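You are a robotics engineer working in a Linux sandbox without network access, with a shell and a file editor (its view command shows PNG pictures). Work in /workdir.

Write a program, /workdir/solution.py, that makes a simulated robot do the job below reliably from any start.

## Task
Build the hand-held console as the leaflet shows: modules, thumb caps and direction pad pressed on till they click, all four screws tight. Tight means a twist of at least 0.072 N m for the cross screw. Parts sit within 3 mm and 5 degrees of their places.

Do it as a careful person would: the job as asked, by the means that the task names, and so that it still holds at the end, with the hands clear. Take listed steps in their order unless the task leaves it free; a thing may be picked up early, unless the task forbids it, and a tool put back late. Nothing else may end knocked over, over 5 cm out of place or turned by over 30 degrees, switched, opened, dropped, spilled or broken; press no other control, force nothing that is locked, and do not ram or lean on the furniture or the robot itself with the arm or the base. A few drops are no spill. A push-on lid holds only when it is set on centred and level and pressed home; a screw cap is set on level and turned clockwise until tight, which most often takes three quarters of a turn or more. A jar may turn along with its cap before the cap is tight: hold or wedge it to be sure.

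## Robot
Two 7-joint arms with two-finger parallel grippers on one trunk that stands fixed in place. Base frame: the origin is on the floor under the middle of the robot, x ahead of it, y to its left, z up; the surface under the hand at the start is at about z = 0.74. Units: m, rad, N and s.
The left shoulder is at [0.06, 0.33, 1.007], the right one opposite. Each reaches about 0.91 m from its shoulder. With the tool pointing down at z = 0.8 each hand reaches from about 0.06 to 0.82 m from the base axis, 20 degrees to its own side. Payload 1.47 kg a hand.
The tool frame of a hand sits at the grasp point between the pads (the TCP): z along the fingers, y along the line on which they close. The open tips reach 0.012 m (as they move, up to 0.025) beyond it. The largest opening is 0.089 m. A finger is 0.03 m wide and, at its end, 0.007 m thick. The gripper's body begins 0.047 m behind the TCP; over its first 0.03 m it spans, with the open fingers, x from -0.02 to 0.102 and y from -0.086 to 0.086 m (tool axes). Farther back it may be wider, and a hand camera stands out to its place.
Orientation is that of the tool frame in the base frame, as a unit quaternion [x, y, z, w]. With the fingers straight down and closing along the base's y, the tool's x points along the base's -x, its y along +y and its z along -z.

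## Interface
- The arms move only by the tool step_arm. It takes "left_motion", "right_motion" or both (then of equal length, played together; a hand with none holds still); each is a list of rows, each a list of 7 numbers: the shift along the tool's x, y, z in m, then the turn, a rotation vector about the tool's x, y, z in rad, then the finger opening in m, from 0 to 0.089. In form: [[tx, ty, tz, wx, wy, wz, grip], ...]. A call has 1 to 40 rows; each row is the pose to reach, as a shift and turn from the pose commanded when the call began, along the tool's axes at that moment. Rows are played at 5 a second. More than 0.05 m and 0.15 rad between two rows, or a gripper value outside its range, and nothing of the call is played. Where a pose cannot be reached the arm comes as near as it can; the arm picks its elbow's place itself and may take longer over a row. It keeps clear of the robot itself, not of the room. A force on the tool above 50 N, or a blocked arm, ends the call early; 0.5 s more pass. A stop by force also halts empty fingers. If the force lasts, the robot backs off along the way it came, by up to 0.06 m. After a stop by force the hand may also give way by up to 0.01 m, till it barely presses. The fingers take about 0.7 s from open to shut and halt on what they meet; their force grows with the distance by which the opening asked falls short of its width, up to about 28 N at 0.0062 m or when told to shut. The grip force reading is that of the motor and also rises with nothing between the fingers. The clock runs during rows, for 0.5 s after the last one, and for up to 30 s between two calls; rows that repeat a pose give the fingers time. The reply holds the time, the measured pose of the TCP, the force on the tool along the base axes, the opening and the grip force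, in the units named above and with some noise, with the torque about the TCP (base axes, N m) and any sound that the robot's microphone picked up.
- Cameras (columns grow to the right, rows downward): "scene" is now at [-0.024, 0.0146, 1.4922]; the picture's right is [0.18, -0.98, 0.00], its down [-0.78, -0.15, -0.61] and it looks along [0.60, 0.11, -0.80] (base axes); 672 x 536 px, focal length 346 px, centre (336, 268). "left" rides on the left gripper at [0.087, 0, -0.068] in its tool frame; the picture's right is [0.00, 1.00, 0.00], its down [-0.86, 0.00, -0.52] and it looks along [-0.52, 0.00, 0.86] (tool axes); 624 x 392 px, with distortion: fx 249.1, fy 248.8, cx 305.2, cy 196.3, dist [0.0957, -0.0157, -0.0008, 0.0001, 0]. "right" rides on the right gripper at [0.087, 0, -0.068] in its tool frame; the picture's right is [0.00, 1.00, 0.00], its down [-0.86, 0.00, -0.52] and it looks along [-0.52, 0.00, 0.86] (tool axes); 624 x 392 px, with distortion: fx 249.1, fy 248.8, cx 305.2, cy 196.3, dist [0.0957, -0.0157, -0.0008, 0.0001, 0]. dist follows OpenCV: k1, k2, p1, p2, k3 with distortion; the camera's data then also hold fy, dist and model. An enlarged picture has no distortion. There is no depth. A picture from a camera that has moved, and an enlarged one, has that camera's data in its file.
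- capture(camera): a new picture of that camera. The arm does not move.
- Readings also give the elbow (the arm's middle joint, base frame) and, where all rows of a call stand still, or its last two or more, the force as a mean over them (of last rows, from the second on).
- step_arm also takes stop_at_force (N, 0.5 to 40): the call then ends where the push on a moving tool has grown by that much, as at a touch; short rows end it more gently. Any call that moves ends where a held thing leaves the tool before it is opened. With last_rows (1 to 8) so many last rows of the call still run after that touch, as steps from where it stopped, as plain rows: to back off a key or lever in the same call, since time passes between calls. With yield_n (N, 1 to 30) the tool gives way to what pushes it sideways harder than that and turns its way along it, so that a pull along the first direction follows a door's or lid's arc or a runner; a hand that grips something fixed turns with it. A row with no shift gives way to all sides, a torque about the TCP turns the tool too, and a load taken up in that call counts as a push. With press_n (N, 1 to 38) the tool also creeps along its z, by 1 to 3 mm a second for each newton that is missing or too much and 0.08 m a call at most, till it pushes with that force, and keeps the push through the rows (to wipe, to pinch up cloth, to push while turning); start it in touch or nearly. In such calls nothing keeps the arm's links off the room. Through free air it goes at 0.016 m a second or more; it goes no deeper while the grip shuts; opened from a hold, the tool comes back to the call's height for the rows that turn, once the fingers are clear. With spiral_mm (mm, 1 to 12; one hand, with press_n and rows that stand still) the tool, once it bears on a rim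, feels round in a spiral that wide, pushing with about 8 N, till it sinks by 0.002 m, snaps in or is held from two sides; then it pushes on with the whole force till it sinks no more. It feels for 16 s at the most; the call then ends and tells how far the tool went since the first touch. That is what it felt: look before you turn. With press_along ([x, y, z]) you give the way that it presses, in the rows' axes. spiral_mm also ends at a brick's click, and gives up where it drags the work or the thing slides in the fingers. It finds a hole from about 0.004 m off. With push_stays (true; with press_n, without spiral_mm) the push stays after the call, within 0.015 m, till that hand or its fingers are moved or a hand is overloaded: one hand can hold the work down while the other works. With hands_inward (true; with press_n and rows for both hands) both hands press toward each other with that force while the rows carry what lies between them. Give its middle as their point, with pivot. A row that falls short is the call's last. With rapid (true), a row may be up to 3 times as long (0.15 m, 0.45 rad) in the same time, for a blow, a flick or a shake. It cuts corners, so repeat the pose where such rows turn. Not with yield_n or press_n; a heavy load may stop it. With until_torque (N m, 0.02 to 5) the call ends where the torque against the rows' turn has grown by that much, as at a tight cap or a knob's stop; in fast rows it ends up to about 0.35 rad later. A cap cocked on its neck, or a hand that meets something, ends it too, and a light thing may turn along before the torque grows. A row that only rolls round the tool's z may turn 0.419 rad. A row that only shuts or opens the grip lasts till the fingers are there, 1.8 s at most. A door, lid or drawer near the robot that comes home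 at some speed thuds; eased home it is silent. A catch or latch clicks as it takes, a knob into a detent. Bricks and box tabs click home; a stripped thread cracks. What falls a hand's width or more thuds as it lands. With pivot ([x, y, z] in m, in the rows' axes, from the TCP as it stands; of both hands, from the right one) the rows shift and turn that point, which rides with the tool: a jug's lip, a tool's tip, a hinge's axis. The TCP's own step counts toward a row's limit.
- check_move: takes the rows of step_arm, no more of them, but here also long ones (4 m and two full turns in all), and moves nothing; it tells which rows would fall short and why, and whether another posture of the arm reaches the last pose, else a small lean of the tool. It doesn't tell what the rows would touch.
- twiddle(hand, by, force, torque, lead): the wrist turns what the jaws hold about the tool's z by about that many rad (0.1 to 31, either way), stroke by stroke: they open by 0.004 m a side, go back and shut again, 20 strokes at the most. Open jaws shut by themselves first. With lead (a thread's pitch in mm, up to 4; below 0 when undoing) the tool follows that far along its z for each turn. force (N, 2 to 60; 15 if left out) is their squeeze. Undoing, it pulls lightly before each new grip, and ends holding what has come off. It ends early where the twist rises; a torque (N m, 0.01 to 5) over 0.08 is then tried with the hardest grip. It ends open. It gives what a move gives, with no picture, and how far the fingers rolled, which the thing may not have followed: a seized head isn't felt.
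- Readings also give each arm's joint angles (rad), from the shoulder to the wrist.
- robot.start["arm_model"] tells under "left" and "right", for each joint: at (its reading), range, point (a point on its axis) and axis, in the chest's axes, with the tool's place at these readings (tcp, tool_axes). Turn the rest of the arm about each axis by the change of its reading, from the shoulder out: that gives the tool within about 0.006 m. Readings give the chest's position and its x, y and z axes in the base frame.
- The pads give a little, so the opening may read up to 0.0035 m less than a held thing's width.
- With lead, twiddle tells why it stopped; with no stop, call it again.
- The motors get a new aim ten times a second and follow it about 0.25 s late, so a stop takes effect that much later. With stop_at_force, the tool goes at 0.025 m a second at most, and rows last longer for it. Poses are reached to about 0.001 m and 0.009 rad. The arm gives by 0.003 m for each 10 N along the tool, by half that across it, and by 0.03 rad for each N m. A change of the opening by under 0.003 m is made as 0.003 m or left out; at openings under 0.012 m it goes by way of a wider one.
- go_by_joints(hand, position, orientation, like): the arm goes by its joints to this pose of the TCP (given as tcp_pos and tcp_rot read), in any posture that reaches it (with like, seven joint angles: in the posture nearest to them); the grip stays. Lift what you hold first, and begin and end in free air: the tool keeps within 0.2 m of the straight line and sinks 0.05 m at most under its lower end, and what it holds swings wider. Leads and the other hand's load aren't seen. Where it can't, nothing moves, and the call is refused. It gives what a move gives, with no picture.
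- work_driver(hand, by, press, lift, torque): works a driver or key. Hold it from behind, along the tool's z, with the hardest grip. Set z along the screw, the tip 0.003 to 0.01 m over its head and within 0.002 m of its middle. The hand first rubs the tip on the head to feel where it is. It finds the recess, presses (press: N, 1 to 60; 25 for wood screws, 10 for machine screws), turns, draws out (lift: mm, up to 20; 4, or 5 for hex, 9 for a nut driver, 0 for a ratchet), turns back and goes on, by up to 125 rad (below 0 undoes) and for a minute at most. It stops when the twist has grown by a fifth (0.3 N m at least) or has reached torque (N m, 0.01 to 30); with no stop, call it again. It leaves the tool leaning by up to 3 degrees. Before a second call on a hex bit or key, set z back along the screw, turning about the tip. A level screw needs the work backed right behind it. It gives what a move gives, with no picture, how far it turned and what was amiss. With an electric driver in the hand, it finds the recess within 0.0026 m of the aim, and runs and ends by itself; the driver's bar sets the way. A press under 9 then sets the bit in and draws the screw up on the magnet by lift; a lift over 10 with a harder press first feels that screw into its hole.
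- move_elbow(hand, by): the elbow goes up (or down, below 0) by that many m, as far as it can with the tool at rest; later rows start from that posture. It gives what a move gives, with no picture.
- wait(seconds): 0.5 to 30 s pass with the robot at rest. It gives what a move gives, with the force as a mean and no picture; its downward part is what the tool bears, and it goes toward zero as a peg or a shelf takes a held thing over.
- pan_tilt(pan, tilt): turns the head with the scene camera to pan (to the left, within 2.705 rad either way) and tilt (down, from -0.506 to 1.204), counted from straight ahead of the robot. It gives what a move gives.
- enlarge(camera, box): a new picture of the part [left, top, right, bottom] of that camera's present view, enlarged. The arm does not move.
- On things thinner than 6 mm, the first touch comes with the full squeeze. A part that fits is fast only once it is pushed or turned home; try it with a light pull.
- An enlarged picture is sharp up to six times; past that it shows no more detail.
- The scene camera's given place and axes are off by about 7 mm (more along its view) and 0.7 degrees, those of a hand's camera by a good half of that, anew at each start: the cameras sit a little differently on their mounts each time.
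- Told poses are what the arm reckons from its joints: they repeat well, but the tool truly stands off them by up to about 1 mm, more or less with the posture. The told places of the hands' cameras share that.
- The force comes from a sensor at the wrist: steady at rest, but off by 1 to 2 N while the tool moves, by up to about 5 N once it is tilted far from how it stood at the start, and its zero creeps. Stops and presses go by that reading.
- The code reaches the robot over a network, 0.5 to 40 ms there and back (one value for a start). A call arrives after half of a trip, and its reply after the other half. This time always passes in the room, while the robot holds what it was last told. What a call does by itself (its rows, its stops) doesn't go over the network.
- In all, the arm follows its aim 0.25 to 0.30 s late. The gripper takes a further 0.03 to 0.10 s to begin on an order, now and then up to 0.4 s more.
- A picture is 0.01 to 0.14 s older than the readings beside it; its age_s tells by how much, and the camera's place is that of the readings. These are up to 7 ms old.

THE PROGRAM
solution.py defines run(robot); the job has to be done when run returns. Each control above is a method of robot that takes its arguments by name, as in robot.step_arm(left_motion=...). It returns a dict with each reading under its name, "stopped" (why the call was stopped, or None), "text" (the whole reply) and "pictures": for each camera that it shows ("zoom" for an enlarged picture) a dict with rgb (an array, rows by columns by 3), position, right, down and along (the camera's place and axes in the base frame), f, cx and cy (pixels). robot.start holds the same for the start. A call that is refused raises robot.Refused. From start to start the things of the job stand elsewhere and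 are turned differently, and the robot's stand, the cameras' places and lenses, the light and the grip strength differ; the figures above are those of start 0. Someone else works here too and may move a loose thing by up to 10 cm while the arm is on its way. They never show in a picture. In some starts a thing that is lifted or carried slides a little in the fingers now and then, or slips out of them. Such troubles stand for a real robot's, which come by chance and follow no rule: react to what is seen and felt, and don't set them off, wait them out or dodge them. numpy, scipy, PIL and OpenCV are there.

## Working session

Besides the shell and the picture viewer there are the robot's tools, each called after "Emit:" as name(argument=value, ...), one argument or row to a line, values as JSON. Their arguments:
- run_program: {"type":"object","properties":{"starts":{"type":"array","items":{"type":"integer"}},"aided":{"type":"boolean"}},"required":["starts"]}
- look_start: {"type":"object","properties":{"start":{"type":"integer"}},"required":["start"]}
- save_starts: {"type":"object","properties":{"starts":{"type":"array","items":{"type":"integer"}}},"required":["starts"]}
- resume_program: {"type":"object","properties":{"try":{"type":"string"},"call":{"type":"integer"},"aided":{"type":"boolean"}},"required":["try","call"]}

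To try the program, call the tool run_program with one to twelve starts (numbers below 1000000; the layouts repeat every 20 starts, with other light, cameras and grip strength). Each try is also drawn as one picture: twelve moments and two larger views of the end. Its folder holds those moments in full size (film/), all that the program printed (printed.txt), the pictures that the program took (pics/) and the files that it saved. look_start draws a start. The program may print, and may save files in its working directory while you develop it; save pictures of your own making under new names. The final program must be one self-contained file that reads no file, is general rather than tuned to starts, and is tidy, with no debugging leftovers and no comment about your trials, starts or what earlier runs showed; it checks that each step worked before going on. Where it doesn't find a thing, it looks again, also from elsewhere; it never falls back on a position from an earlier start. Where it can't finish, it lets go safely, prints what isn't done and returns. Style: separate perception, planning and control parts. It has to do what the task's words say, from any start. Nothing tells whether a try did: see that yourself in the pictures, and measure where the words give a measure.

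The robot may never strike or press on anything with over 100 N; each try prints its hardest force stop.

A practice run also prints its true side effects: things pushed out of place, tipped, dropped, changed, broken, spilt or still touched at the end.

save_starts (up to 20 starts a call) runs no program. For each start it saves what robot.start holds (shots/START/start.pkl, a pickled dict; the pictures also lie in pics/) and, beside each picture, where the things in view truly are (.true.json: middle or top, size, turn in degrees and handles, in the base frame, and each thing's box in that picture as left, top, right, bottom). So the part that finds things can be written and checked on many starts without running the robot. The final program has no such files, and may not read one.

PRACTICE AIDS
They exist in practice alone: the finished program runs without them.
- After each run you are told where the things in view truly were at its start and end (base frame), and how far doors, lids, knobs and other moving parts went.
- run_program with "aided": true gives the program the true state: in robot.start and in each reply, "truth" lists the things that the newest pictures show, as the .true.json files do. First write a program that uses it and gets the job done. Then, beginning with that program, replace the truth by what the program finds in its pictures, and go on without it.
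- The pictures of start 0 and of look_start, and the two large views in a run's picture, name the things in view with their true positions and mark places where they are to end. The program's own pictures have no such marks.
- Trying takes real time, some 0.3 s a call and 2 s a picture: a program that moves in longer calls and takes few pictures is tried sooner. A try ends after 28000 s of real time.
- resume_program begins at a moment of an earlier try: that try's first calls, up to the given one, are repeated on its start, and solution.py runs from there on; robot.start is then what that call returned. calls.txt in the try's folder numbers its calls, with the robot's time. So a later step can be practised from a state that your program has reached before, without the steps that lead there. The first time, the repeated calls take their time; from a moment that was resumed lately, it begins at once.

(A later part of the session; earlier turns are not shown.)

```bash
cd /workdir; cat src/g_job.py
```

```text
# ======================================================================== the job: looking

class Lookout:
    """Moves the cameras to where they are needed, and keeps what they have shown."""

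    def __init__(self, robot, hands, room, console, planner):
        self.robot, self.hands, self.room, self.console, self.planner = robot, hands, room, console, planner
        self.head = Camera(robot, "scene", robot.start["pictures"]["scene"])
        self.survey = None
        self.taken, self.refuted, self.landmarks, self.last_seen = [], [], [], {}

    def use(self, hand):
        for other in self.hands:
            if other is not hand:
                other.park()
        return hand

    def look_over_bench(self, pan=0.1):
        for hand in self.hands:
            hand.park()
        self.robot.pan_tilt(pan=pan, tilt=0.88)
        mount = head_mount(self.landmarks)
        camera = View(self.robot.capture(camera="scene")["pictures"]["scene"], mount).camera
        area = np.array([(x, y, BENCH) for x in (0.2, 0.94) for y in (-0.5, 0.7)])
        pictures = self.head.pictures(camera, area, 0.7 * MM, 8)
        self.survey = Survey([View(picture, mount) for picture in pictures], BENCH)
        self.taken = []
        foot = self.survey.leaflet()
        if foot is not None:
            self.room.foot, self.room.half_width = shift(-0.004 if len(self.landmarks) > 3 else -0.009) @ foot, 0.225

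    def candidates(self, shape):
        survey = self.survey
        points = survey.plan.points
        allowed = (points[..., 0] < 0.9) & (points[..., 1] < 0.6) & (points[..., 1] > -0.47)
        allowed &= ~survey.covered_by(LEAFLET, shift(0.02) @ self.room.foot, 0.012)
        for hand in self.hands:
            sight = np.cross(hand.arm.shoulder - survey.plan.eye, unit(points - survey.plan.eye))
            allowed &= np.linalg.norm(sight, axis=2) > SHOULDER_RADIUS
        if self.console.pose is not None and shape is not BACK:
            allowed &= ~survey.covered_by(BACK, self.console.pose, 0)
        for place in [place for kind, place in self.taken if kind is shape]:
            allowed &= ~survey.covered_by(shape, place, 8 * MM)
        rated = [(rating * 0.4 ** sum(kind is shape and apart(pose, place) < 0.015 for kind, place in self.refuted), pose)
                 for rating, pose in survey.candidates(shape, allowed)]
        return [pose for _, pose in sorted(rated, key=lambda entry: -entry[0])]

    def as_surveyed(self, shape, pose):
        """Where the head camera shows a part that a hand's camera has found at this pose."""
        return track(shape, flat(*pose[:2, 3], BENCH, yaw_of(pose)), self.survey.views, 0.03).pose

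    def hover_over(self, point, distance):
        """Brings a hand's camera over the point. Returns the hand, or None where none gets there."""
        way = self.planner.viewpoint(point, distance, self.hands)
        if np.isinf(way.cost):
            return None
        hand = self.use(way.hand)
        hand.rise()
        if hand.load is None:
            hand.opening = WIDE_OPEN
        hand.travel(way.goal)
        if hand.load is None and hand.width < WIDE_OPEN - 0.005:
            hand.set_fingers(WIDE_OPEN)
        return hand

    def inspect(self, shape, guess, doubt):
        """Looks closely for the part near a guessed pose. Returns None where it is not there."""
        hand = self.hover_over(guess[:3, 3], max(0.19, 1.9 * (shape.radius + doubt)))
        if hand is None:
            return None
        step = float(np.clip(shape.radius / 60, 0.35 * MM, 1.5 * MM))
        wide = hand.photograph(square_round(guess, shape.radius + doubt), step / 2, 2)
        blockers = self.console.blockers(but=shape)
        bases = hand.bench + (shape.rests if hand.calibrated else np.linspace(-0.008, 0.008, 4))
        rated = recognise(shape, wide, guess[:2, 3] - doubt, guess[:2, 3] + doubt, bases, step, blockers)
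        if not rated or rated[0][0] < 0.3:
            return None
        pose = rated[0][1].pose
        views = hand.photograph(bounds(shape, pose, 0.004), 0.15 * MM, 3)
        rating, result = best_turn(shape, pose, views, step, 0.25 if shape is BOARD else 0.01, blockers)
        return Found(shape, result.pose, Clutter(wide, shape, result.pose, hand.bench)) if rating > 0.55 else None

    def find_console(self):
        """Looks for the console round its last place, first from afar and then closely."""
        shell = self.console.top_shell()
        before = self.console.pose_of(shell)
        guesses = search(shell, self.survey.views, before[:2, 3] - 0.13, before[:2, 3] + 0.13, before[2, 3], 2.5 * MM,
                         yaw_of(before) + np.arange(-1.5, 1.5, 0.02), 2)
        for _, guess in guesses[:1] + [(0, levelled(before))] + guesses[1:]:
            hand = self.hover_over(guess[:3, 3], 0.26)
            if hand is not None:
                views = hand.photograph(bounds(shell, guess, 0.025), 0.3 * MM, 3)
                result = track(shell, guess, views, 0.025, self.console.blockers(but=shell))
                if result.quality > 0.55:
                    return self.console.correct(shell, result.pose)
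        raise Setback("the console is not to be seen")

    def find(self, shape):
        """Looks for a loose part until a close look confirms it."""
        if shape in self.last_seen:
            found = self.inspect(shape, self.last_seen.pop(shape), 0.03)
            if found is not None:
                return found
            self.look_over_bench()
        if shape is LYING_SCREW and any(kind is not shape for kind, _ in self.taken):
            self.look_over_bench()
        for pan in (-0.15, 0.35, 0.1):
            for guess in self.candidates(shape)[:3]:
                found = self.inspect(shape, guess, 0.045 if shape is BACK else 0.028)
                if found is not None:
                    view = self.survey.views[0]
                    if shape.radius > 0.012:
                        self.landmarks.append((view.told, apply(inverse(view.camera), guess[:3, 3]), found.pose[:3, 3]))
                    return found
                self.refuted.append((shape, guess))
            self.look_over_bench(pan)
        raise Setback(f"no {shape.name} is to be seen")

    def calibrate(self, hand, pose):
        """Finds how the hand's camera sits, by looking at the back shell from many sides. Returns the shell's pose."""
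        self.use(hand).set_fingers(WIDE_OPEN)
        poses = self.planner.calibration_poses(hand, pose)
        if len(poses) < 3:
            raise Setback("the back shell cannot be seen from enough sides")
        sightings = []
        for tool in poses:
            try:
                hand.travel(tool)
            except Setback:
                continue
            views = hand.photograph(bounds(BACK, pose, 0.008), 0.2 * MM, 3)
            doubt = 0.014 if len(sightings) < 3 else 0.005
            result = track(BACK, pose, views, doubt, rises=np.arange(0.001 - doubt, doubt, 0.004))
            result = fit(BACK, result.pose, views, [0.005] * 3 + [0.02] * 3, np.array([1.5, 1, 0.6, 0.4]) * MM)
            if result.quality > 0.7:
                sightings.append((views[0].told, hand.mount, result))
                hand.mount, pose, misses = camera_mount(sightings)
        if len(sightings) < min(5, len(poses)) or np.median(misses) > 1.2 * MM:
            hand.mount = np.eye(4)
            raise Setback("the looks at the back shell do not agree")
        hand.bench, hand.calibrated = pose[2, 3], True
        return pose

    def sight_loose(self, hand, shape, pose):
        """Measures a part that lies within a few millimetres of the pose. Returns its pose and the pictures."""
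        views = hand.photograph(bounds(shape, pose, 0.008), most=2)
        blockers = self.console.blockers(but=shape)
        if tilt_of(pose) > 0.06:
            result = settle_fit(shape, pose, views, 0.003, 0.06, blockers)
        else:
            result = track(shape, levelled(pose), views, 0.006, blockers)
        if result.quality < 0.5:
            raise Setback(f"the {shape.name} is no longer where it was")
        return result.pose, views

    def sight_again(self, hand, shape, pose, earlier):
        """Sharpens a part's pose by a second look from another place."""
        views = hand.photograph(bounds(shape, pose, 0.003), most=2)
        blockers = self.console.blockers(but=shape)
        pose = settle_fit(shape, pose, earlier + views, 1 * MM, 0.02, blockers).pose
        if settle_fit(shape, pose, views, 0.6 * MM, blockers=blockers).quality < 0.4:
            raise Setback(f"the {shape.name} is no longer where it was")
        return pose

    def sight_load(self, hand, sure=True):
        """Measures how the part sits between the fingers. Unless it has to be `sure`, a poor look is let pass."""
        load = hand.load
        views = hand.photograph(bounds(load.shape, hand.pose @ load.hold, 0.005), most=3)
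        result = held_fit(load.shape, load.hold, hand.pose, views)
        if result.quality >= 0.45:
            load.hold = inverse(hand.pose) @ result.pose
        elif sure:
            raise Setback(f"the {load.shape.name} does not sit in the fingers as it should")

    def sight_offered(self, hand, giver, driver, from_behind):
        """Measures where the screwdriver is that the other hand holds out at about this pose."""
        views = hand.photograph(bounds(LYING_DRIVER, driver @ inverse(LYING_DRIVER.own), 0.005), most=3)
        for view in views:
            view.covers.append((gripper_solids(giver.width), giver.pose))
        if from_behind:
            result = blade_fit(driver, views, 6 * MM, swinging=False)
        else:
            result = fit(DRIVER, driver, views, [0.003] * 3 + [0.005, 0.005, 1e-4], np.geomspace(5 * MM, 0.6 * MM, 6))
        if result.quality < 0.45:
            raise Setback("the screwdriver is not where the other hand holds it out")
        return result.pose

    def photograph_seat(self, hand, step):
        seat = self.console.pose @ step.seat
        reach = max(0.05, step.shape.radius + 0.015)
        points = bounds(step.guide, self.console.pose_of(step.guide), 0.003)
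        views = hand.photograph(seat[:3, 3] + np.clip(points - seat[:3, 3], -reach, reach), most=3)
        if hand.load is not None:
            for view in views:
                view.covers.append((hand.load.shape.solids, hand.pose @ hand.load.hold))
        return views

    def sight_console(self, guide, views, doubt):
        """Corrects the console's pose by one of its parts."""
        before, blockers = self.console.pose_of(guide), self.console.blockers(but=guide)
        if doubt > 1.5 * MM:
            result = track(guide, levelled(before), views, doubt, blockers)
        else:
            result = settle_fit(guide, before, views, doubt, 0.004, blockers)
        if result.quality < 0.45:
            raise Setback("the console is no longer where it was")
        self.console.correct(guide, result.pose)

    def sight_seated(self, hand, step, seat):
        """Checks, from two places, that the part has stayed in its seat."""
        console, body, seat = self.console, step.shape.body, seat @ step.shape.own
        tool, views = hand.pose, []
        hand.opening = WIDE_OPEN
        for backs in ((0,), (0.07, 0.04, 0.02, -0.03)):
            hand.travel(self.planner.first_within_reach(hand, [shift(z=0.015) @ tool @ shift(-back) for back in backs]))
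            views += hand.photograph(bounds(body, console.pose @ seat, 0.03), most=2)
        if body is not FRONT:
            blockers = console.blockers(but=step.guide) + [(body.solids, console.pose @ seat)]
            guide = track(step.guide, levelled(console.pose_of(step.guide)), views, 0.008, blockers)
            if guide.quality < 0.45:
                raise Setback("the console is no longer where it was")
            console.correct(step.guide, guide.pose)
        result = seated_fit(body, console.pose @ seat, views, console.blockers())
        miss = untwist(inverse(console.pose @ seat) @ result.pose)
        print("seated", body.name, miss * 1e3, round(result.quality, 2))
        if result.quality < 0.45 or np.linalg.norm(miss[:2]) > 2.8 * MM:
            self.last_seen[step.shape] = console.pose @ seat
            raise Setback(f"the {body.name} does not sit in its place")

    def sight_blade(self, hand):
        """Measures how the screwdriver that is held from behind sits in the hand. Returns its tip in the tool frame."""
        own = hand.load.hold @ LYING_DRIVER.own
        views = hand.photograph(square_round(hand.pose @ own @ shift(z=DRIVER_TIP), 0.025), 0.1 * MM)
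        result = blade_fit(hand.pose @ own, views, 6 * MM, swinging=True)
        if result.quality < 0.6:
            raise Setback("the screwdriver does not sit in the fingers as it should")
        hand.load.hold = inverse(hand.pose) @ result.pose @ inverse(LYING_DRIVER.own)
        return tip_of(hand.load)


# ======================================================================== the job: handling

class Handler:
    """Takes things up, lays them down and passes the screwdriver from hand to hand."""

    def __init__(self, planner, lookout):
        self.planner, self.lookout = planner, lookout

    def pick(self, shape, way):
        """Takes the part, after a last look from the side of the fingers and from just above it."""
        hand, grip, lookout = way.hand, way.grip, self.lookout
        lookout.last_seen[shape] = way.start
        lookout.use(hand).rise()
        hand.opening = grip.opening
        lift = shift(z=max(0.0, shape.size[2] - grip.tips) + 0.012)
        hand.travel(self.planner.first_within_reach(
            hand, [lift @ way.start @ grip.tool @ shift(-back, 0, -0.02) for back in (0.05, 0.025, 0)]))
        if abs(hand.width - grip.opening) > 3 * MM:
            hand.set_fingers(grip.opening)
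        pose, views = lookout.sight_loose(hand, shape, way.start)
        hand.travel(lift @ pose @ grip.tool)
        pose = lookout.sight_again(hand, shape, pose, views)
        grasp = pose @ grip.tool
        self.planner.failed_grasps.append(grasp)
        if grip.slant:
            lift = shift(*-lift[2, 3] / abs(grasp[2, 2]) * grasp[:3, 2])
        hand.settle(lift @ grasp, tolerance=0.5 * MM)
        touches = not hand.glide(grasp, 1.5 * MM, stop_at_force=3.5)
        if hand.pose[2, 3] - grasp[2, 3] > max(1.2 * MM, 3.2 * MM - grip.tips) and touches:
            raise Setback(f"the fingers met something beside the {shape.name}")
        if shape is LYING_SCREW and (touches or hand.feel_down(4 * MM)):
            pose, touches = shift(z=hand.lowest_point() - pose[2, 3]) @ pose, True
        if touches:
            hand.glide(shift(z=1 * MM) @ hand.pose)
        else:
            hand.settle(grasp, tolerance=0.7 * MM)
        hand.close_on(grip.width)
        least = SHANK_WIDTH if shape is LYING_SCREW and grip.slant > 0.2 else grip.width
        if not least - 3.6 * MM < hand.width < grip.width + 2.5 * MM:
< truncated lines 281-341 >
...= self.lookout.find(step.shape)
            way = self.planner.to_seat(step, found)
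            if way.cost > 4 and not last:
                self.lookout.look_over_bench()
                relay = self.planner.to_relay(step, found, self.lookout.survey)
                if relay.cost + 1 < way.cost:
                    self.handler.pick(step.shape, relay)
                    self.handler.put_down(relay.hand, relay.goal)
                    continue
            if np.isinf(way.cost):
                self.lookout.refuted.append((step.shape, found.pose))
                raise Setback(f"no hand can bring the {step.shape.name} to its place")
            self.handler.pick(step.shape, way)
            return way

    def offer(self, hand, step, seat):
        """Brings the held part close over its seat, measuring both on the way. Returns the tool's pose at the seat."""
        def target():
            return self.console.pose @ seat @ inverse(hand.load.hold)
        lookout = self.lookout
        asides = {FRONT: [(0, 0.1), (0, -0.1), (0, 0.06), (0, -0.06)], LYING_SCREW: [(0, 0, -0.03)]}.get(
            step.shape, [(-0.06, 0), (-0.04, 0), (-0.02, 0)])
        hand.travel(self.planner.first_within_reach(
            hand, [shift(z=step.entry + 0.03) @ target() @ shift(*aside) for aside in asides + [(0, 0)]]))
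        lookout.sight_load(hand)
        views = lookout.photograph_seat(hand, step)
        lookout.sight_console(step.guide, views, 0.006)
        hand.travel(shift(z=step.entry + 0.005) @ target())
        lookout.sight_load(hand)
        lookout.sight_console(step.guide, views + lookout.photograph_seat(hand, step), 0.8 * MM)
        return target()

    def lower(self, hand, step, target):
        """Lowers the held part until it rests. Tells whether it went in."""
        def short():
            return hand.pose[2, 3] - target[2, 3]
        free, is_screw = hand.rest(), step.shape is LYING_SCREW
        leading = apply(LYING_SCREW.own, [(0, 0, SCREW_TIP)]) if is_screw else corners_of(step.shape)[::2] * 0.7
        hand.settle(shift(z=step.entry + 0.0025) @ target, apply(hand.load.hold, leading))
        for _ in range(3):
            before = short()
            hand.feel_down(before + (-0.003 if step.shape is FRONT else 0.0015), *((1.5, 0.4 * MM) if is_screw else ()))
            hand.rest()
            print("short by", round(1e3 * short(), 2))
            if short() < step.slack or before - short() < 0.4 * MM:
                break
        return short() < step.slack or hand.tug(free)

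    def press_home(self, hand, step, pose):
        """Presses on the part's top with the shut fingers."""
        crown = apply(pose, step.crown)
        tool = flat(*crown, yaw_of(hand.pose)) @ DOWN @ shift(z=-finger_reach(0))
        hand.set_fingers(0)
        hand.travel(shift(z=0.006) @ tool)
        hand.feel_down(0.014)
        hand.press((10, 18, 26, 34))
        hand.withdraw()

    def install(self, step):
        way = self.fetch(step)
        hand, seat = way.hand, inverse(self.console.pose) @ way.goal
        snaps = hand.snaps
        across = (seat @ way.grip.tool)[:3, 1]
        nudges = [shift(*(x * np.cross(UP, across) + y * across) * MM) for x, y in self.NUDGES]
        if not any(self.lower(hand, step, self.offer(hand, step, nudge @ seat)) for nudge in nudges):
            hand.arm.barred.append(hand.pose)
            raise Setback(f"the {step.shape.name} does not go into its place")
        if step.forces and hand.snaps == snaps:
            hand.press(step.forces)
        pose = self.lookout.last_seen[step.shape] = hand.pose @ hand.load.hold
        hand.let_go(way.grip.width + 7 * MM)
        hand.withdraw()
        if step.forces and hand.snaps == snaps:
            self.press_home(hand, step, pose)
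            if hand.snaps == snaps:
                raise Setback(f"the {step.shape.name} does not click home")
        self.lookout.sight_seated(hand, step, seat)
        self.console.fitted.append((step.shape.body, step.seat))
        self.lookout.last_seen.pop(step.shape)


class Fastener:
    """Works with the screwdriver. One hand takes it by the neck, the other takes it over from behind and drives."""

    def __init__(self, hands, console, planner, lookout, handler):
        self.hands, self.console, self.planner, self.lookout, self.handler = hands, console, planner, lookout, handler
        self.home = self.beside = self.driving = None

    def holder(self):
        return next((hand for hand in self.hands if hand.load is not None and hand.load.shape is LYING_DRIVER), None)

    def pick_up(self, hands, home):
        """Takes the screwdriver from the bench with one of the hands, so that it can be laid at its `home`."""
        found = self.lookout.find(LYING_DRIVER)
        self.home = found.pose if self.home is None else self.home
        way = self.planner.choose(found, [(0, self.home if home else found.pose)], LOOSE_GRIPS[LYING_DRIVER],
                                  self.planner.bench_cost, hands)
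        if np.isinf(way.cost):
            raise Setback("no hand reaches the screwdriver")
        self.handler.pick(LYING_DRIVER, way)
        way.hand.set_fingers(0)

    def take_from_behind(self):
        """Returns the hand that drives, with the screwdriver in it."""
        if self.holder() is None:
            self.driving = self.planner.driving_hand()
            self.pick_up([hand for hand in self.hands if hand is not self.driving], home=False)
        giver = self.holder()
        if giver is not self.driving:
            self.lookout.use(giver)
            self.lookout.sight_load(giver)
            self.beside = inverse(spun(giver.load.hold @ LYING_DRIVER.own, UP))
            giver.travel(self.planner.meeting(giver, self.driving, self.beside) @ self.beside)
            self.lookout.sight_load(giver)
            driver = spun(giver.pose @ giver.load.hold @ LYING_DRIVER.own, giver.pose[:3, 2])
            self.handler.pass_over(giver, self.driving, driver, FROM_BEHIND, HANDLE_WIDTH)
        return self.lookout.use(self.driving)

    def hover(self, hand, step, x, y, height):
        """Brings the tip over a point of the console, measuring both on the way."""
        def target(rise):
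            point = apply(self.console.pose, (x, y, height + rise))
            way = self.planner.upright(hand, point, tip_of(hand.load))
            if np.isinf(way.cost):
                raise Setback("the screwdriver does not reach the screw")
            return way.goal
        for rise, doubt in ((0.014, 0.008), (0.002, 0.003)):
            hand.travel(target(rise))
            self.lookout.sight_console(FRONT, self.lookout.photograph_seat(hand, step), doubt)
            self.lookout.sight_blade(hand)
        hand.settle(target(0), [tip_of(hand.load)], 0.6 * MM)

    def feel_plate(self, hand, step):
        """Touches the front shell beside the screw. Returns the height of the tip at the touch."""
        self.hover(hand, step, step.seat[0, 3] * 0.87, step.seat[1, 3], PLATE + 0.009)
        hand.rest()
        if not hand.feel_down(0.02, 2):
            raise Setback("the screwdriver's tip does not meet the front shell")
        touch = apply(hand.pose, tip_of(hand.load))
        error = apply(inverse(self.console.pose), touch)[2] - PLATE
        hand.load.hold = shift(z=error) @ hand.load.hold
        hand.glide(shift(z=0.017) @ hand.pose, 3 * MM)
        return touch[2] - error

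    def tighten(self, step):
        """Drives a screw until it bears the proof torque. The tip in a seated screw is level with the shell's face."""
        def height():
            return apply(hand.pose, tip_of(hand.load))[2] - plate
        hand = self.take_from_behind()
        plate = self.feel_plate(hand, step)
        self.hover(hand, step, *step.seat[:2, 3], PLATE + 0.014)
        hand.rest()
        on_head = hand.feel_down(height() + 1.5 * MM, 2)
        print("head at", round(height() * 1e3, 1))
        hand.glide(shift(z=0.006) @ hand.pose, 3 * MM)
        if not on_head:
            raise Undone(step)
        tight = hand.drive(tip_of(hand.load), plate)
        seated = -3 * MM < height() < 2.6 * MM
        print("driven", tight, round(height() * 1e3, 1), tip_of(hand.load) * 1e3)
        hand.roll(tip_of(hand.load), -0.1, back=3 * MM)
        hand.glide(shift(z=0.025) @ hand.pose, 3 * MM)
        if not (tight and seated):
            raise Setback("the screw is not driven home")

    def put_back(self):
        if self.holder() is None:
            self.pick_up(self.hands, home=True)
        elif self.holder() is self.driving and self.beside is not None:
            giver, taker = self.driving, next(hand for hand in self.hands if hand is not self.driving)
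            self.lookout.use(giver).travel(self.planner.meeting(taker, giver, self.beside) @ FROM_BEHIND)
            self.lookout.sight_blade(giver)
            driver = spun(giver.pose @ giver.load.hold @ LYING_DRIVER.own, giver.pose[:3, 0])
            self.handler.pass_over(giver, taker, driver, self.beside, giver.load.grip.width + 1 * MM)
            own = taker.load.hold @ LYING_DRIVER.own
            wanted = inverse(taker.load.grip.tool) @ LYING_DRIVER.own
            taker.load.hold = spun(own, wanted[:3, 0]) @ inverse(LYING_DRIVER.own)
        self.beside = None
        self.handler.put_down(self.holder(), self.home)
        found = self.lookout.find(LYING_DRIVER)
        if apart(found.pose, self.home) > 0.025 or abs(wrap(yaw_of(found.pose) - yaw_of(self.home))) > 0.3:
            raise Setback("the screwdriver does not lie in its place")


# ======================================================================== the job: the order of work

class Workshop:
    """Builds the console step by step, and takes stock and tries again after a setback."""

    TRIES = 5

    def __init__(self, robot):
        self.robot = robot
        room = Room()
        self.hands = [Hand(robot, side, room) for side in ("left", "right")]
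        self.console = Console()
        self.planner = Planner(self.hands, room, self.console)
        self.lookout = Lookout(robot, self.hands, room, self.console, self.planner)
        self.handler = Handler(self.planner, self.lookout)
        self.fitter = Fitter(self.console, self.planner, self.lookout, self.handler)
        self.fastener = Fastener(self.hands, self.console, self.planner, self.lookout, self.handler)

    def set_up(self):
        """Learns how the cameras sit, and lays the back shell where both hands can work on it."""
        lookout, (left, right) = self.lookout, self.hands
        if lookout.survey is None:
            lookout.look_over_bench()
        found = lookout.find(BACK)
        if not left.calibrated:
            found.pose = lookout.calibrate(left, found.pose)
        seen_at = lookout.as_surveyed(BACK, found.pose)
        spot = work_spot(lookout.survey, seen_at, [hand.arm.shoulder for hand in self.hands])
        if not np.allclose(spot, levelled(seen_at)):
            spot = flat(*(spot[:3, 3] + found.pose[:3, 3] - seen_at[:3, 3]),
                        yaw_of(found.pose) + wrap(yaw_of(spot) - yaw_of(seen_at)))
            way = self.planner.choose(found, [(0, spot)], LOOSE_GRIPS[BACK], self.planner.bench_cost, [left])
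            if np.isfinite(way.cost):
                self.handler.pick(BACK, way)
                self.handler.put_down(left, spot)
                found = lookout.find(BACK)
        self.console.pose = lookout.calibrate(right, found.pose)
        self.console.fitted = [(BACK, np.eye(4))]
        lookout.look_over_bench()

    def fitting(self, steps):
        return [(f"fit the {step.shape.name}", self.fitter.install, [step]) for step in steps]

    def driver_back(self):
        return "put the screwdriver back", self.fastener.put_back, []

    def tasks(self):
        """What is to be done, in the leaflet's order: each a name, an action and its arguments."""
        return ([("lay out the back shell", self.set_up, [])] + self.fitting(INNER_STEPS + SCREW_STEPS)
                + [("tighten a screw", self.fastener.tighten, [step]) for step in SCREW_STEPS]
                + [self.driver_back()] + self.fitting(OUTER_STEPS))

    def clear_hands(self):
        """Opens fingers that hold nothing to be kept, and lifts both hands."""
        for hand in self.hands:
            if not hand.parked:
                if hand.load is None:
                    hand.set_fingers(max(hand.opening, hand.width + 8 * MM))
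                    hand.withdraw()
                hand.rise()

    def take_stock(self):
        """Looks at the bench and the console afresh, and lays a held part aside."""
        self.clear_hands()
        self.lookout.look_over_bench()
        if self.console.pose is not None:
            self.lookout.find_console()
        for hand in self.hands:
            if hand.load is not None and hand.load.shape is not LYING_DRIVER:
                self.handler.put_down(hand, self.planner.aside(hand, self.lookout.survey))

    def persist(self, action, arguments):
        """Tells whether the action succeeded within a few tries."""
        for hand in self.hands:
            hand.arm.barred.clear()
        for attempt in range(self.TRIES):
            try:
                if attempt:
                    self.take_stock()
                action(*arguments)
                return True
            except (Setback, self.robot.Refused) as trouble:
                print(f"setback: {trouble}")
                if isinstance(trouble, Slip):
                    self.lookout.last_seen[trouble.shape] = flat(*trouble.pose[:2, 3], BENCH, yaw_of(trouble.pose))
        return False

    def work_through(self, tasks):
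        """Does the tasks in turn, fitting anew a part that has left its seat. Returns those that are not done."""
        for _ in range(self.TRIES):
            try:
                while tasks and self.persist(*tasks[0][1:]):
                    tasks = tasks[1:]
                break
            except Undone as undone:
                print(f"setback: {undone}")
                self.console.remove(undone.step)
                self.lookout.last_seen[undone.step.shape] = self.console.pose @ undone.step.seat
                tasks = [self.driver_back()] + self.fitting([undone.step]) + tasks
        return tasks

    def stand_down(self):
        """Lays down whatever is still held and takes the hands clear."""
        if self.fastener.holder() is not None:
            self.persist(self.fastener.put_back, [])
        if any(hand.load is not None for hand in self.hands):
            self.persist(self.take_stock, [])
        self.persist(self.clear_hands, [])
        for hand in self.hands:
            self.persist(hand.park, [])


def run(robot):
    shop = Workshop(robot)
    left_over = shop.work_through(shop.tasks())
    shop.stand_down()
    print("Not done: " + "; ".join(name for name, _, _ in left_over) if left_over else "The console is built.")
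```

```bash
cd /workdir; sed -n 275,345p src/g_job.py; cat src/f_control.py
```

```text
            hand.glide(shift(z=1 * MM) @ hand.pose)
        else:
            hand.settle(grasp, tolerance=0.7 * MM)
        hand.close_on(grip.width)
        least = SHANK_WIDTH if shape is LYING_SCREW and grip.slant > 0.2 else grip.width
        if not least - 3.6 * MM < hand.width < grip.width + 2.5 * MM:
            raise Setback(f"the fingers did not close on the {shape.name}")
        hold, width = inverse(hand.pose) @ pose, hand.width
        hold[1, 3] = inverse(grip.tool)[1, 3]
        if not hand.glide(shift(z=0.006) @ hand.pose, 2 * MM, stop_at_force=8):
            raise Setback(f"the {shape.name} does not come away")
        self.planner.failed_grasps.pop()
        hand.load = Load(shape, hold, width, grip, pose)
        lookout.taken.append((shape, pose))
        hand.check_load()
        hand.rise()

    def put_down(self, hand, pose):
        """Sets the held part on the bench."""
        load = hand.load
        pose = flat(*pose[:2, 3], hand.bench, yaw_of(pose))
        self.lookout.use(hand).travel(hand.raised(pose @ inverse(load.hold)))
        self.lookout.sight_load(hand, sure=False)
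        hand.travel(shift(z=0.02) @ pose @ inverse(load.hold))
        hand.feel_down(0.024, pace=1 * MM)
        self.lookout.last_seen[load.shape] = hand.pose @ load.hold
        hand.let_go(load.grip.opening)
        hand.withdraw()

    def pass_over(self, giver, taker, driver, tool, width):
        """Passes the screwdriver, which the giver holds at the pose `driver`, to a hand that takes it at `tool`."""
        taker.opening = width + 0.028
        taker.travel(driver @ tool @ shift(z=-0.1))
        taker.set_fingers(taker.opening)
        try:
            for back in (0.1, 0.06):
                taker.glide(driver @ tool @ shift(z=-back), 0.01)
                driver = self.lookout.sight_offered(taker, giver, driver, from_behind=tool is FROM_BEHIND)
            if not taker.glide(driver @ tool, 0.005, stop_at_force=4):
                raise Setback("the hand met something as it reached for the screwdriver")
            taker.set_fingers(0)
            if abs(taker.width - width) > 4 * MM:
                raise Setback("the fingers did not close on the screwdriver")
        except Setback:
            taker.let_go(width + 0.028)
            taker.glide(taker.pose @ shift(z=-0.09), 0.01)
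            raise
        hold = inverse(taker.pose) @ driver @ inverse(LYING_DRIVER.own)
        load = Load(LYING_DRIVER, hold, taker.width, giver.load.grip, giver.load.source)
        giver.let_go(giver.width + 0.025)
        giver.glide(giver.pose @ shift(z=-0.08), 0.01)
        taker.load = load
        giver.park()


class Fitter:
    """Brings parts to their seats in the console."""

    NUDGES = [(0, 0), (0, 0), (0.9, 0), (-0.9, 0), (0, 0.7), (0, -0.7)]

    def __init__(self, console, planner, lookout, handler):
        self.console, self.planner, self.lookout, self.handler = console, planner, lookout, handler

    def fetch(self, step):
        """Takes up the step's part so that it can be fitted, by way of a place on the bench if need be."""
        for last in (False, False, True):
            found = self.lookout.find(step.shape)
            way = self.planner.to_seat(step, found)
            if way.cost > 4 and not last:
                self.lookout.look_over_bench()
                relay = self.planner.to_relay(step, found, self.lookout.survey)


# ======================================================================== control

STROKE, MOST_STROKES = 1.5 * np.pi, 12
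RUNNING_FORCE, DRIVING_FORCE = 3.5, 7
SNUG_TORQUE, PROOF_TORQUE = 0.06, 0.12


class Setback(Exception):
    """Something did not go as planned; the step may be tried again."""


class Slip(Setback):
    """A part has left the fingers at about this pose."""

    def __init__(self, shape, pose):
        super().__init__(f"the {shape.name} slipped out of the fingers")
        self.shape, self.pose = shape, pose


class Undone(Exception):
    """A part that had been fitted is no longer in its seat."""

    def __init__(self, step):
        super().__init__(f"the {step.shape.name} is no longer in its place")
        self.step = step


class Camera:
    """Takes enlarged pictures of the place that matters."""

    def __init__(self, robot, name, picture):
        self.robot, self.name = robot, name
        self.focal = float(picture["f"])
        self.centre = np.array([picture["cx"], picture["cy"]])
        self.size = np.array(picture["rgb"].shape[1::-1], float)

    def boxes(self, pose, points, pixel, most):
        """At most so many boxes that cover the points, as near to the wanted pixel size as that allows."""
        local = apply(inverse(pose), points)
        local = local[local[:, 2] > 0.03]
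        if not len(local):
            return []
        spots = local[:, :2] / local[:, 2:] * self.focal + self.centre
        low, high = (np.clip(corner, 0, self.size) for corner in (spots.min(axis=0), spots.max(axis=0)))
        zoom = np.clip(np.median(local[:, 2]) / (self.focal * pixel), 1, 6)
        while True:
            side = self.size / zoom
            counts = np.maximum(np.ceil((high - low - 0.05 * side) / (0.95 * side)), 1).astype(int)
            if counts.prod() <= most or zoom == 1:
                break
            zoom = max(1, zoom * 0.95)
        starts = [np.clip(np.linspace(a, b - s, n) if n > 1 else [(a + b - s) / 2], 0, limit - s)
                  for a, b, s, n, limit in zip(low, high, side, counts, self.size)]
        return [[float(v) for v in (x, y, x + side[0], y + side[1])] for y in starts[1] for x in starts[0]]

    def pictures(self, pose, points, pixel, most):
        return [self.robot.enlarge(camera=self.name, box=box)["pictures"]["zoom"]
                for box in self.boxes(pose, points, pixel, most)]


class Hand:
    """One arm with its gripper and camera. Its pose is reckoned in the same frame as its pictures."""

    def __init__(self, robot, side, room):
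        start = robot.start
        self.robot, self.side, self.room = robot, side, room
        self.arm = Kinematics(start["arm_model"][side], frame(np.array(start["chest axes"]).T, start["chest position"]))
        self.camera = Camera(robot, side, start["pictures"][side])
        self.mount, self.calibrated = np.eye(4), False
        self.bias = np.eye(4)
        self.bench = BENCH
        self.parked = False
        self.load = None
        self.snaps = 0
        self.note(start)
        self.opening = self.width

    def note(self, reply):
        def reading(name):
            return reply[f"{self.side}_{name}"]
        self.reading = frame(Rotation.from_quat(reading("tcp_rot")).as_matrix(), reading("tcp_pos"))
        self.joints = np.array(reading("joint angles"))
        self.force, self.moment = np.array(reading("force")), np.array(reading("moment"))
        self.width = float(reading("grip_width"))
        self.stopped, self.text = reply.get("stopped"), reply.get("text", "")
        self.snaps += any("snap" in line for line in self.text.splitlines() if line.startswith("heard"))

    @property
    def pose(self):
        return frame(self.bias[:3, :3] @ self.reading[:3, :3], self.reading[:3, 3] + self.bias[:3, 3])

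    def photograph(self, points, pixel=0.15 * MM, most=1):
        pictures = self.camera.pictures(self.pose @ CAMERA @ self.mount, points, pixel, most)
        views = [View(picture, self.mount) for picture in pictures]
        if not views:
            raise Setback("the place is out of the camera's sight")
        tool = views[0].told @ inverse(CAMERA)
        self.bias = frame(tool[:3, :3] @ self.reading[:3, :3].T, tool[:3, 3] - self.reading[:3, 3])
        for view in views:
            view.covers = [(gripper_solids(self.width), tool)]
        return views

    def outline(self):
        """Points on the gripper and on what it holds, in the tool frame."""
        points = np.r_[BODY, finger_points(max(self.opening, self.width))]
        return points if self.load is None else np.r_[points, apply(self.load.hold, corners_of(self.load.shape))]

    def lowest_point(self):
        """The height of the finger tips, once the hand has come to rest."""
        self.rest()
        return apply(self.pose, finger_points(self.width))[:, 2].min()

    def check_load(self):
        if self.load is not None and (self.width < self.load.width - 3.5 * MM or "left the" in (self.stopped or "")):
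            load, self.load = self.load, None
            raise Slip(load.shape, self.pose @ load.hold)

    def play(self, steps, openings=None, **options):
        """Plays rows, each a shift and turn from the present pose."""
        openings = openings or [self.opening] * len(steps)
        rows = [[*map(float, step), float(opening)] for step, opening in zip(steps, openings)]
        self.parked = False
        self.note(self.robot.step_arm(**{f"{self.side}_motion": rows}, **options))
        self.check_load()

    def rest(self):
        """Stands still for a moment, which gives a steady force reading."""
        self.play([np.zeros(6)] * 2)
        return self.force

    def glide(self, target, pace=0.02, **options):
        """Goes straight to the target, by at most `pace` in a row. Tells whether it came there unstopped."""
        while True:
            way = untwist(inverse(self.pose) @ target)
            count = int(max(1, np.ceil(np.linalg.norm(way[:3]) / pace), np.ceil(np.linalg.norm(way[3:]) / 0.12)))
            self.play([way * (k + 1) / count for k in range(min(count, 40))], **options)
            if self.stopped or count <= 40:
                return not self.stopped

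    def settle(self, target, points=((0, 0, 0.025),), tolerance=0.35 * MM):
        """Corrects the pose until the given points of the tool are over their places.

        The arm does not answer to very small changes, so each correction is made as a little hop.
        """
        for _ in range(3):
            miss = apply(target, points) - apply(self.pose, points)
            if np.linalg.norm(miss[:, :2], axis=1).max() < tolerance and np.abs(miss[:, 2]).max() < 2 * tolerance:
                break
            over = shift(z=2.6 * MM) @ target
            if np.linalg.norm(untwist(inverse(self.pose) @ over)[3:]) > 0.1:
                self.glide(over)
            self.play([untwist(inverse(self.pose) @ pose) for pose in (over, target)])
            if self.stopped:
                raise Setback("the hand met something")

    def set_fingers(self, opening):
        self.opening = float(np.clip(opening, 0, WIDE_OPEN))
        self.play([np.zeros(6)] * 2)

    def close_on(self, width):
        """Closes by small steps, so that a light part is not flicked away, and then squeezes."""
        steps = np.arange(self.opening - 3.1 * MM, max(width, 12 * MM), -3.1 * MM)
        self.opening = max(0.0, width - 8 * MM)
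        self.play([np.zeros(6)] * (len(steps) + 2), [*steps, self.opening, self.opening])

    def raised(self, pose):
        """The pose, lifted until the fingers and their load pass over everything on the bench."""
        return shift(z=max(0.0, ABOVE_ALL - apply(pose, self.outline())[:, 2].min())) @ pose

    def rise(self):
        above = self.raised(self.pose)
        if above[2, 3] - self.pose[2, 3] > 0.004:
            self.glide(above, 0.015)

    def course(self, goal):
        """Postures that lead to the goal clear of the leaflet and of the things on the bench."""
        points, courses = self.outline(), []
        for back, up in ((0, 0), (0, 0.03), (0.05, 0), (0, 0.07), (0.1, 0), (0.06, 0.07), (0.16, 0.03), (0.12, 0.12)):
            stations = [shift(-back * (pose[0, 3] > 0.5), 0, up) @ pose
                        for pose in (self.pose, goal) if up or (back and pose[0, 3] > 0.5)]
            postures = [self.joints]
            for station in stations + [goal]:
                joints = self.arm.solve(station)
                postures += [] if joints is None else self.arm.route(postures[-1], joints)
            if joints is None:
                raise Setback("the arm does not reach there")
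            swept = [apply(self.arm.forward(a + (b - a) * s)[0], points)
                     for a, b in zip(postures, postures[1:]) for s in np.linspace(0, 1, 9)]
            gaps, heights = [self.room.gap(at) for at in swept], [at[:, 2].min() for at in swept]
            lack = max(min(0.02, gaps[0] - 0.002, gaps[-1] - 0.002) - min(gaps),
                       min(ABOVE_ALL, heights[0], heights[-1]) - 0.009 - min(heights))
            courses.append((lack, postures[1:]))
            if lack < 0:
                break
        return min(courses, key=lambda entry: entry[0])[1]

    def swing(self, goal):
        """Goes by the joints to a pose in free air."""
        postures = self.course(goal)
        self.parked = False
        for joints in postures:
            pose = goal if joints is postures[-1] else self.arm.forward(joints)[0]
            quaternion = Rotation.from_matrix(self.bias[:3, :3].T @ pose[:3, :3]).as_quat()
            try:
                self.note(self.robot.go_by_joints(hand=self.side, position=(pose[:3, 3] - self.bias[:3, 3]).tolist(),
                                                  orientation=quaternion.tolist(), like=joints.tolist()))
            except self.robot.Refused:
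                self.glide(pose, 0.03, stop_at_force=10)
                if np.linalg.norm(self.pose[:3, 3] - pose[:3, 3]) > 0.005:
                    self.arm.barred.append(goal)
                    raise Setback("the arm finds no way there") from None
            self.check_load()
            if self.stopped:
                raise Setback(f"the arm was stopped ({self.stopped})")

    def travel(self, target):
        """Rises, crosses over to the target and comes down to it."""
        self.rise()
        above = self.raised(target)
        way = untwist(inverse(self.pose) @ above)
        if np.linalg.norm(way[:3]) < 0.13 and np.linalg.norm(way[3:]) < 0.4:
            self.glide(above, 0.03)
        else:
            self.swing(above)
        if above[2, 3] - target[2, 3] > 1 * MM and not self.glide(target, 0.01, stop_at_force=5):
            raise Setback("the hand met something on its way down")

    def park(self):
        """Takes the arm out of the other's way and out of the head camera's sight."""
        if not self.parked:
            side = np.sign(self.arm.shoulder[1])
            place = (0.2, side * 0.68, 1.0) if self.load is None else (0.45, side * 0.6, 0.98)
            self.travel(flat(*place, side * 1.2) @ DOWN)
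            self.parked = True

    def feel_down(self, distance, force=3.0, pace=0.6 * MM):
        """Goes down slowly until it touches. Tells whether it did."""
        return not self.glide(shift(z=-distance) @ self.pose, pace, stop_at_force=force)

    def tug(self, free):
        """Pulls lightly at what it holds, given the force that this gave in free air. Tells whether it was caught."""
        start = self.pose
        self.glide(shift(z=2.2 * MM) @ start)
        pull = free[2] - min(self.force[2], self.rest()[2])
        print("tug", pull)
        if pull > 1.8:
            self.glide(start, 0.6 * MM)
        return pull > 1.8

    def press(self, forces):
        """Pushes along the tool, harder each time until something snaps, and eases off. Tells whether it snapped."""
        snaps = self.snaps
        for force in forces:
            self.play([np.zeros(6)] * 7, press_n=force, yield_n=1)
            if self.snaps > snaps:
                break
        for lighter in (25, 15, 8, 3, 1):
            if lighter < force:
                self.play([np.zeros(6)] * 5, press_n=lighter, yield_n=1)
        return self.snaps > snaps

    def roll(self, tip, angle, back=0.0, **options):
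        """Draws back along the tool, and turns it about the line through the tip of what it holds."""
        count = int(np.ceil(abs(angle) / (0.36 if "rapid" in options else 0.14)))
        turns = np.r_[0, 0, 0, np.linspace(0, angle, count + 1)]
        self.play([np.r_[0, 0, -back, 0, 0, turn] for turn in turns], pivot=tip.tolist(), **options)

    def drive(self, tip, seated):
        """Turns the screw under the screwdriver's tip, stroke by stroke. Tells whether it has become tight.

        The press is light until the tip is near the height `seated`. It gives up where the screw stops sinking.
        """
        sense = np.sign(self.arm.forward(self.joints)[2][6] @ self.pose[:3, 2])
        self.roll(tip, -STROKE / 2 - sense * self.joints[6], rapid=True)
        idle, heights = self.moment, []
        for _ in range(MOST_STROKES):
            force = RUNNING_FORCE if heights and heights[-1] > 2.5 * MM else DRIVING_FORCE
            self.roll(tip, STROKE, press_n=force, until_torque=SNUG_TORQUE)
            if self.stopped:
                return "torque" in self.stopped and self.bears_twist(tip, idle)
            heights.append(apply(self.pose, tip)[2] - seated)
            if heights[-1] > min(heights) + 1.2 * MM or (len(heights) > 3 and heights[-1] > heights[-4] - 0.5 * MM):
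                break
            self.roll(tip, -STROKE, back=4.5 * MM + 0.6 * MM * force, rapid=True)
        return False

    def bears_twist(self, tip, idle):
        """Turns the pressed screwdriver on by little steps, giving way to what pushes its tip aside.

        Tells whether the screw holds against the proof torque, given the moment that the wrist read in free air.
        """
        relief, twists = np.zeros(3), [0.0]
        for _ in range(16):
            self.play([np.r_[relief, 0, 0, 0.04]] * 4, press_n=DRIVING_FORCE + 1, pivot=tip.tolist())
            twists.append(self.moment[2] - idle[2])
            if np.mean(twists[-2:]) > PROOF_TORQUE:
                print("twists", np.array(twists) * 1e3)
                return True
            relief = np.cross(UP, self.moment - idle) @ self.pose[:3, :3] * [4 * MM, 4 * MM, 0]
        return False

    def withdraw(self):
        """Draws straight back from what the fingers have let go of, and rises."""
        self.glide(self.pose @ shift(z=-0.012), 3 * MM)
        self.rise()

    def let_go(self, opening):
        self.load = None
        self.set_fingers(opening)


class Load:
    """A part between the fingers: its pose in the tool frame, the opening that it gives, and how it was taken."""

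    def __init__(self, shape, hold, width, grip=None, source=None):
        self.shape, self.hold, self.width, self.grip, self.source = shape, hold, width, grip, source
```

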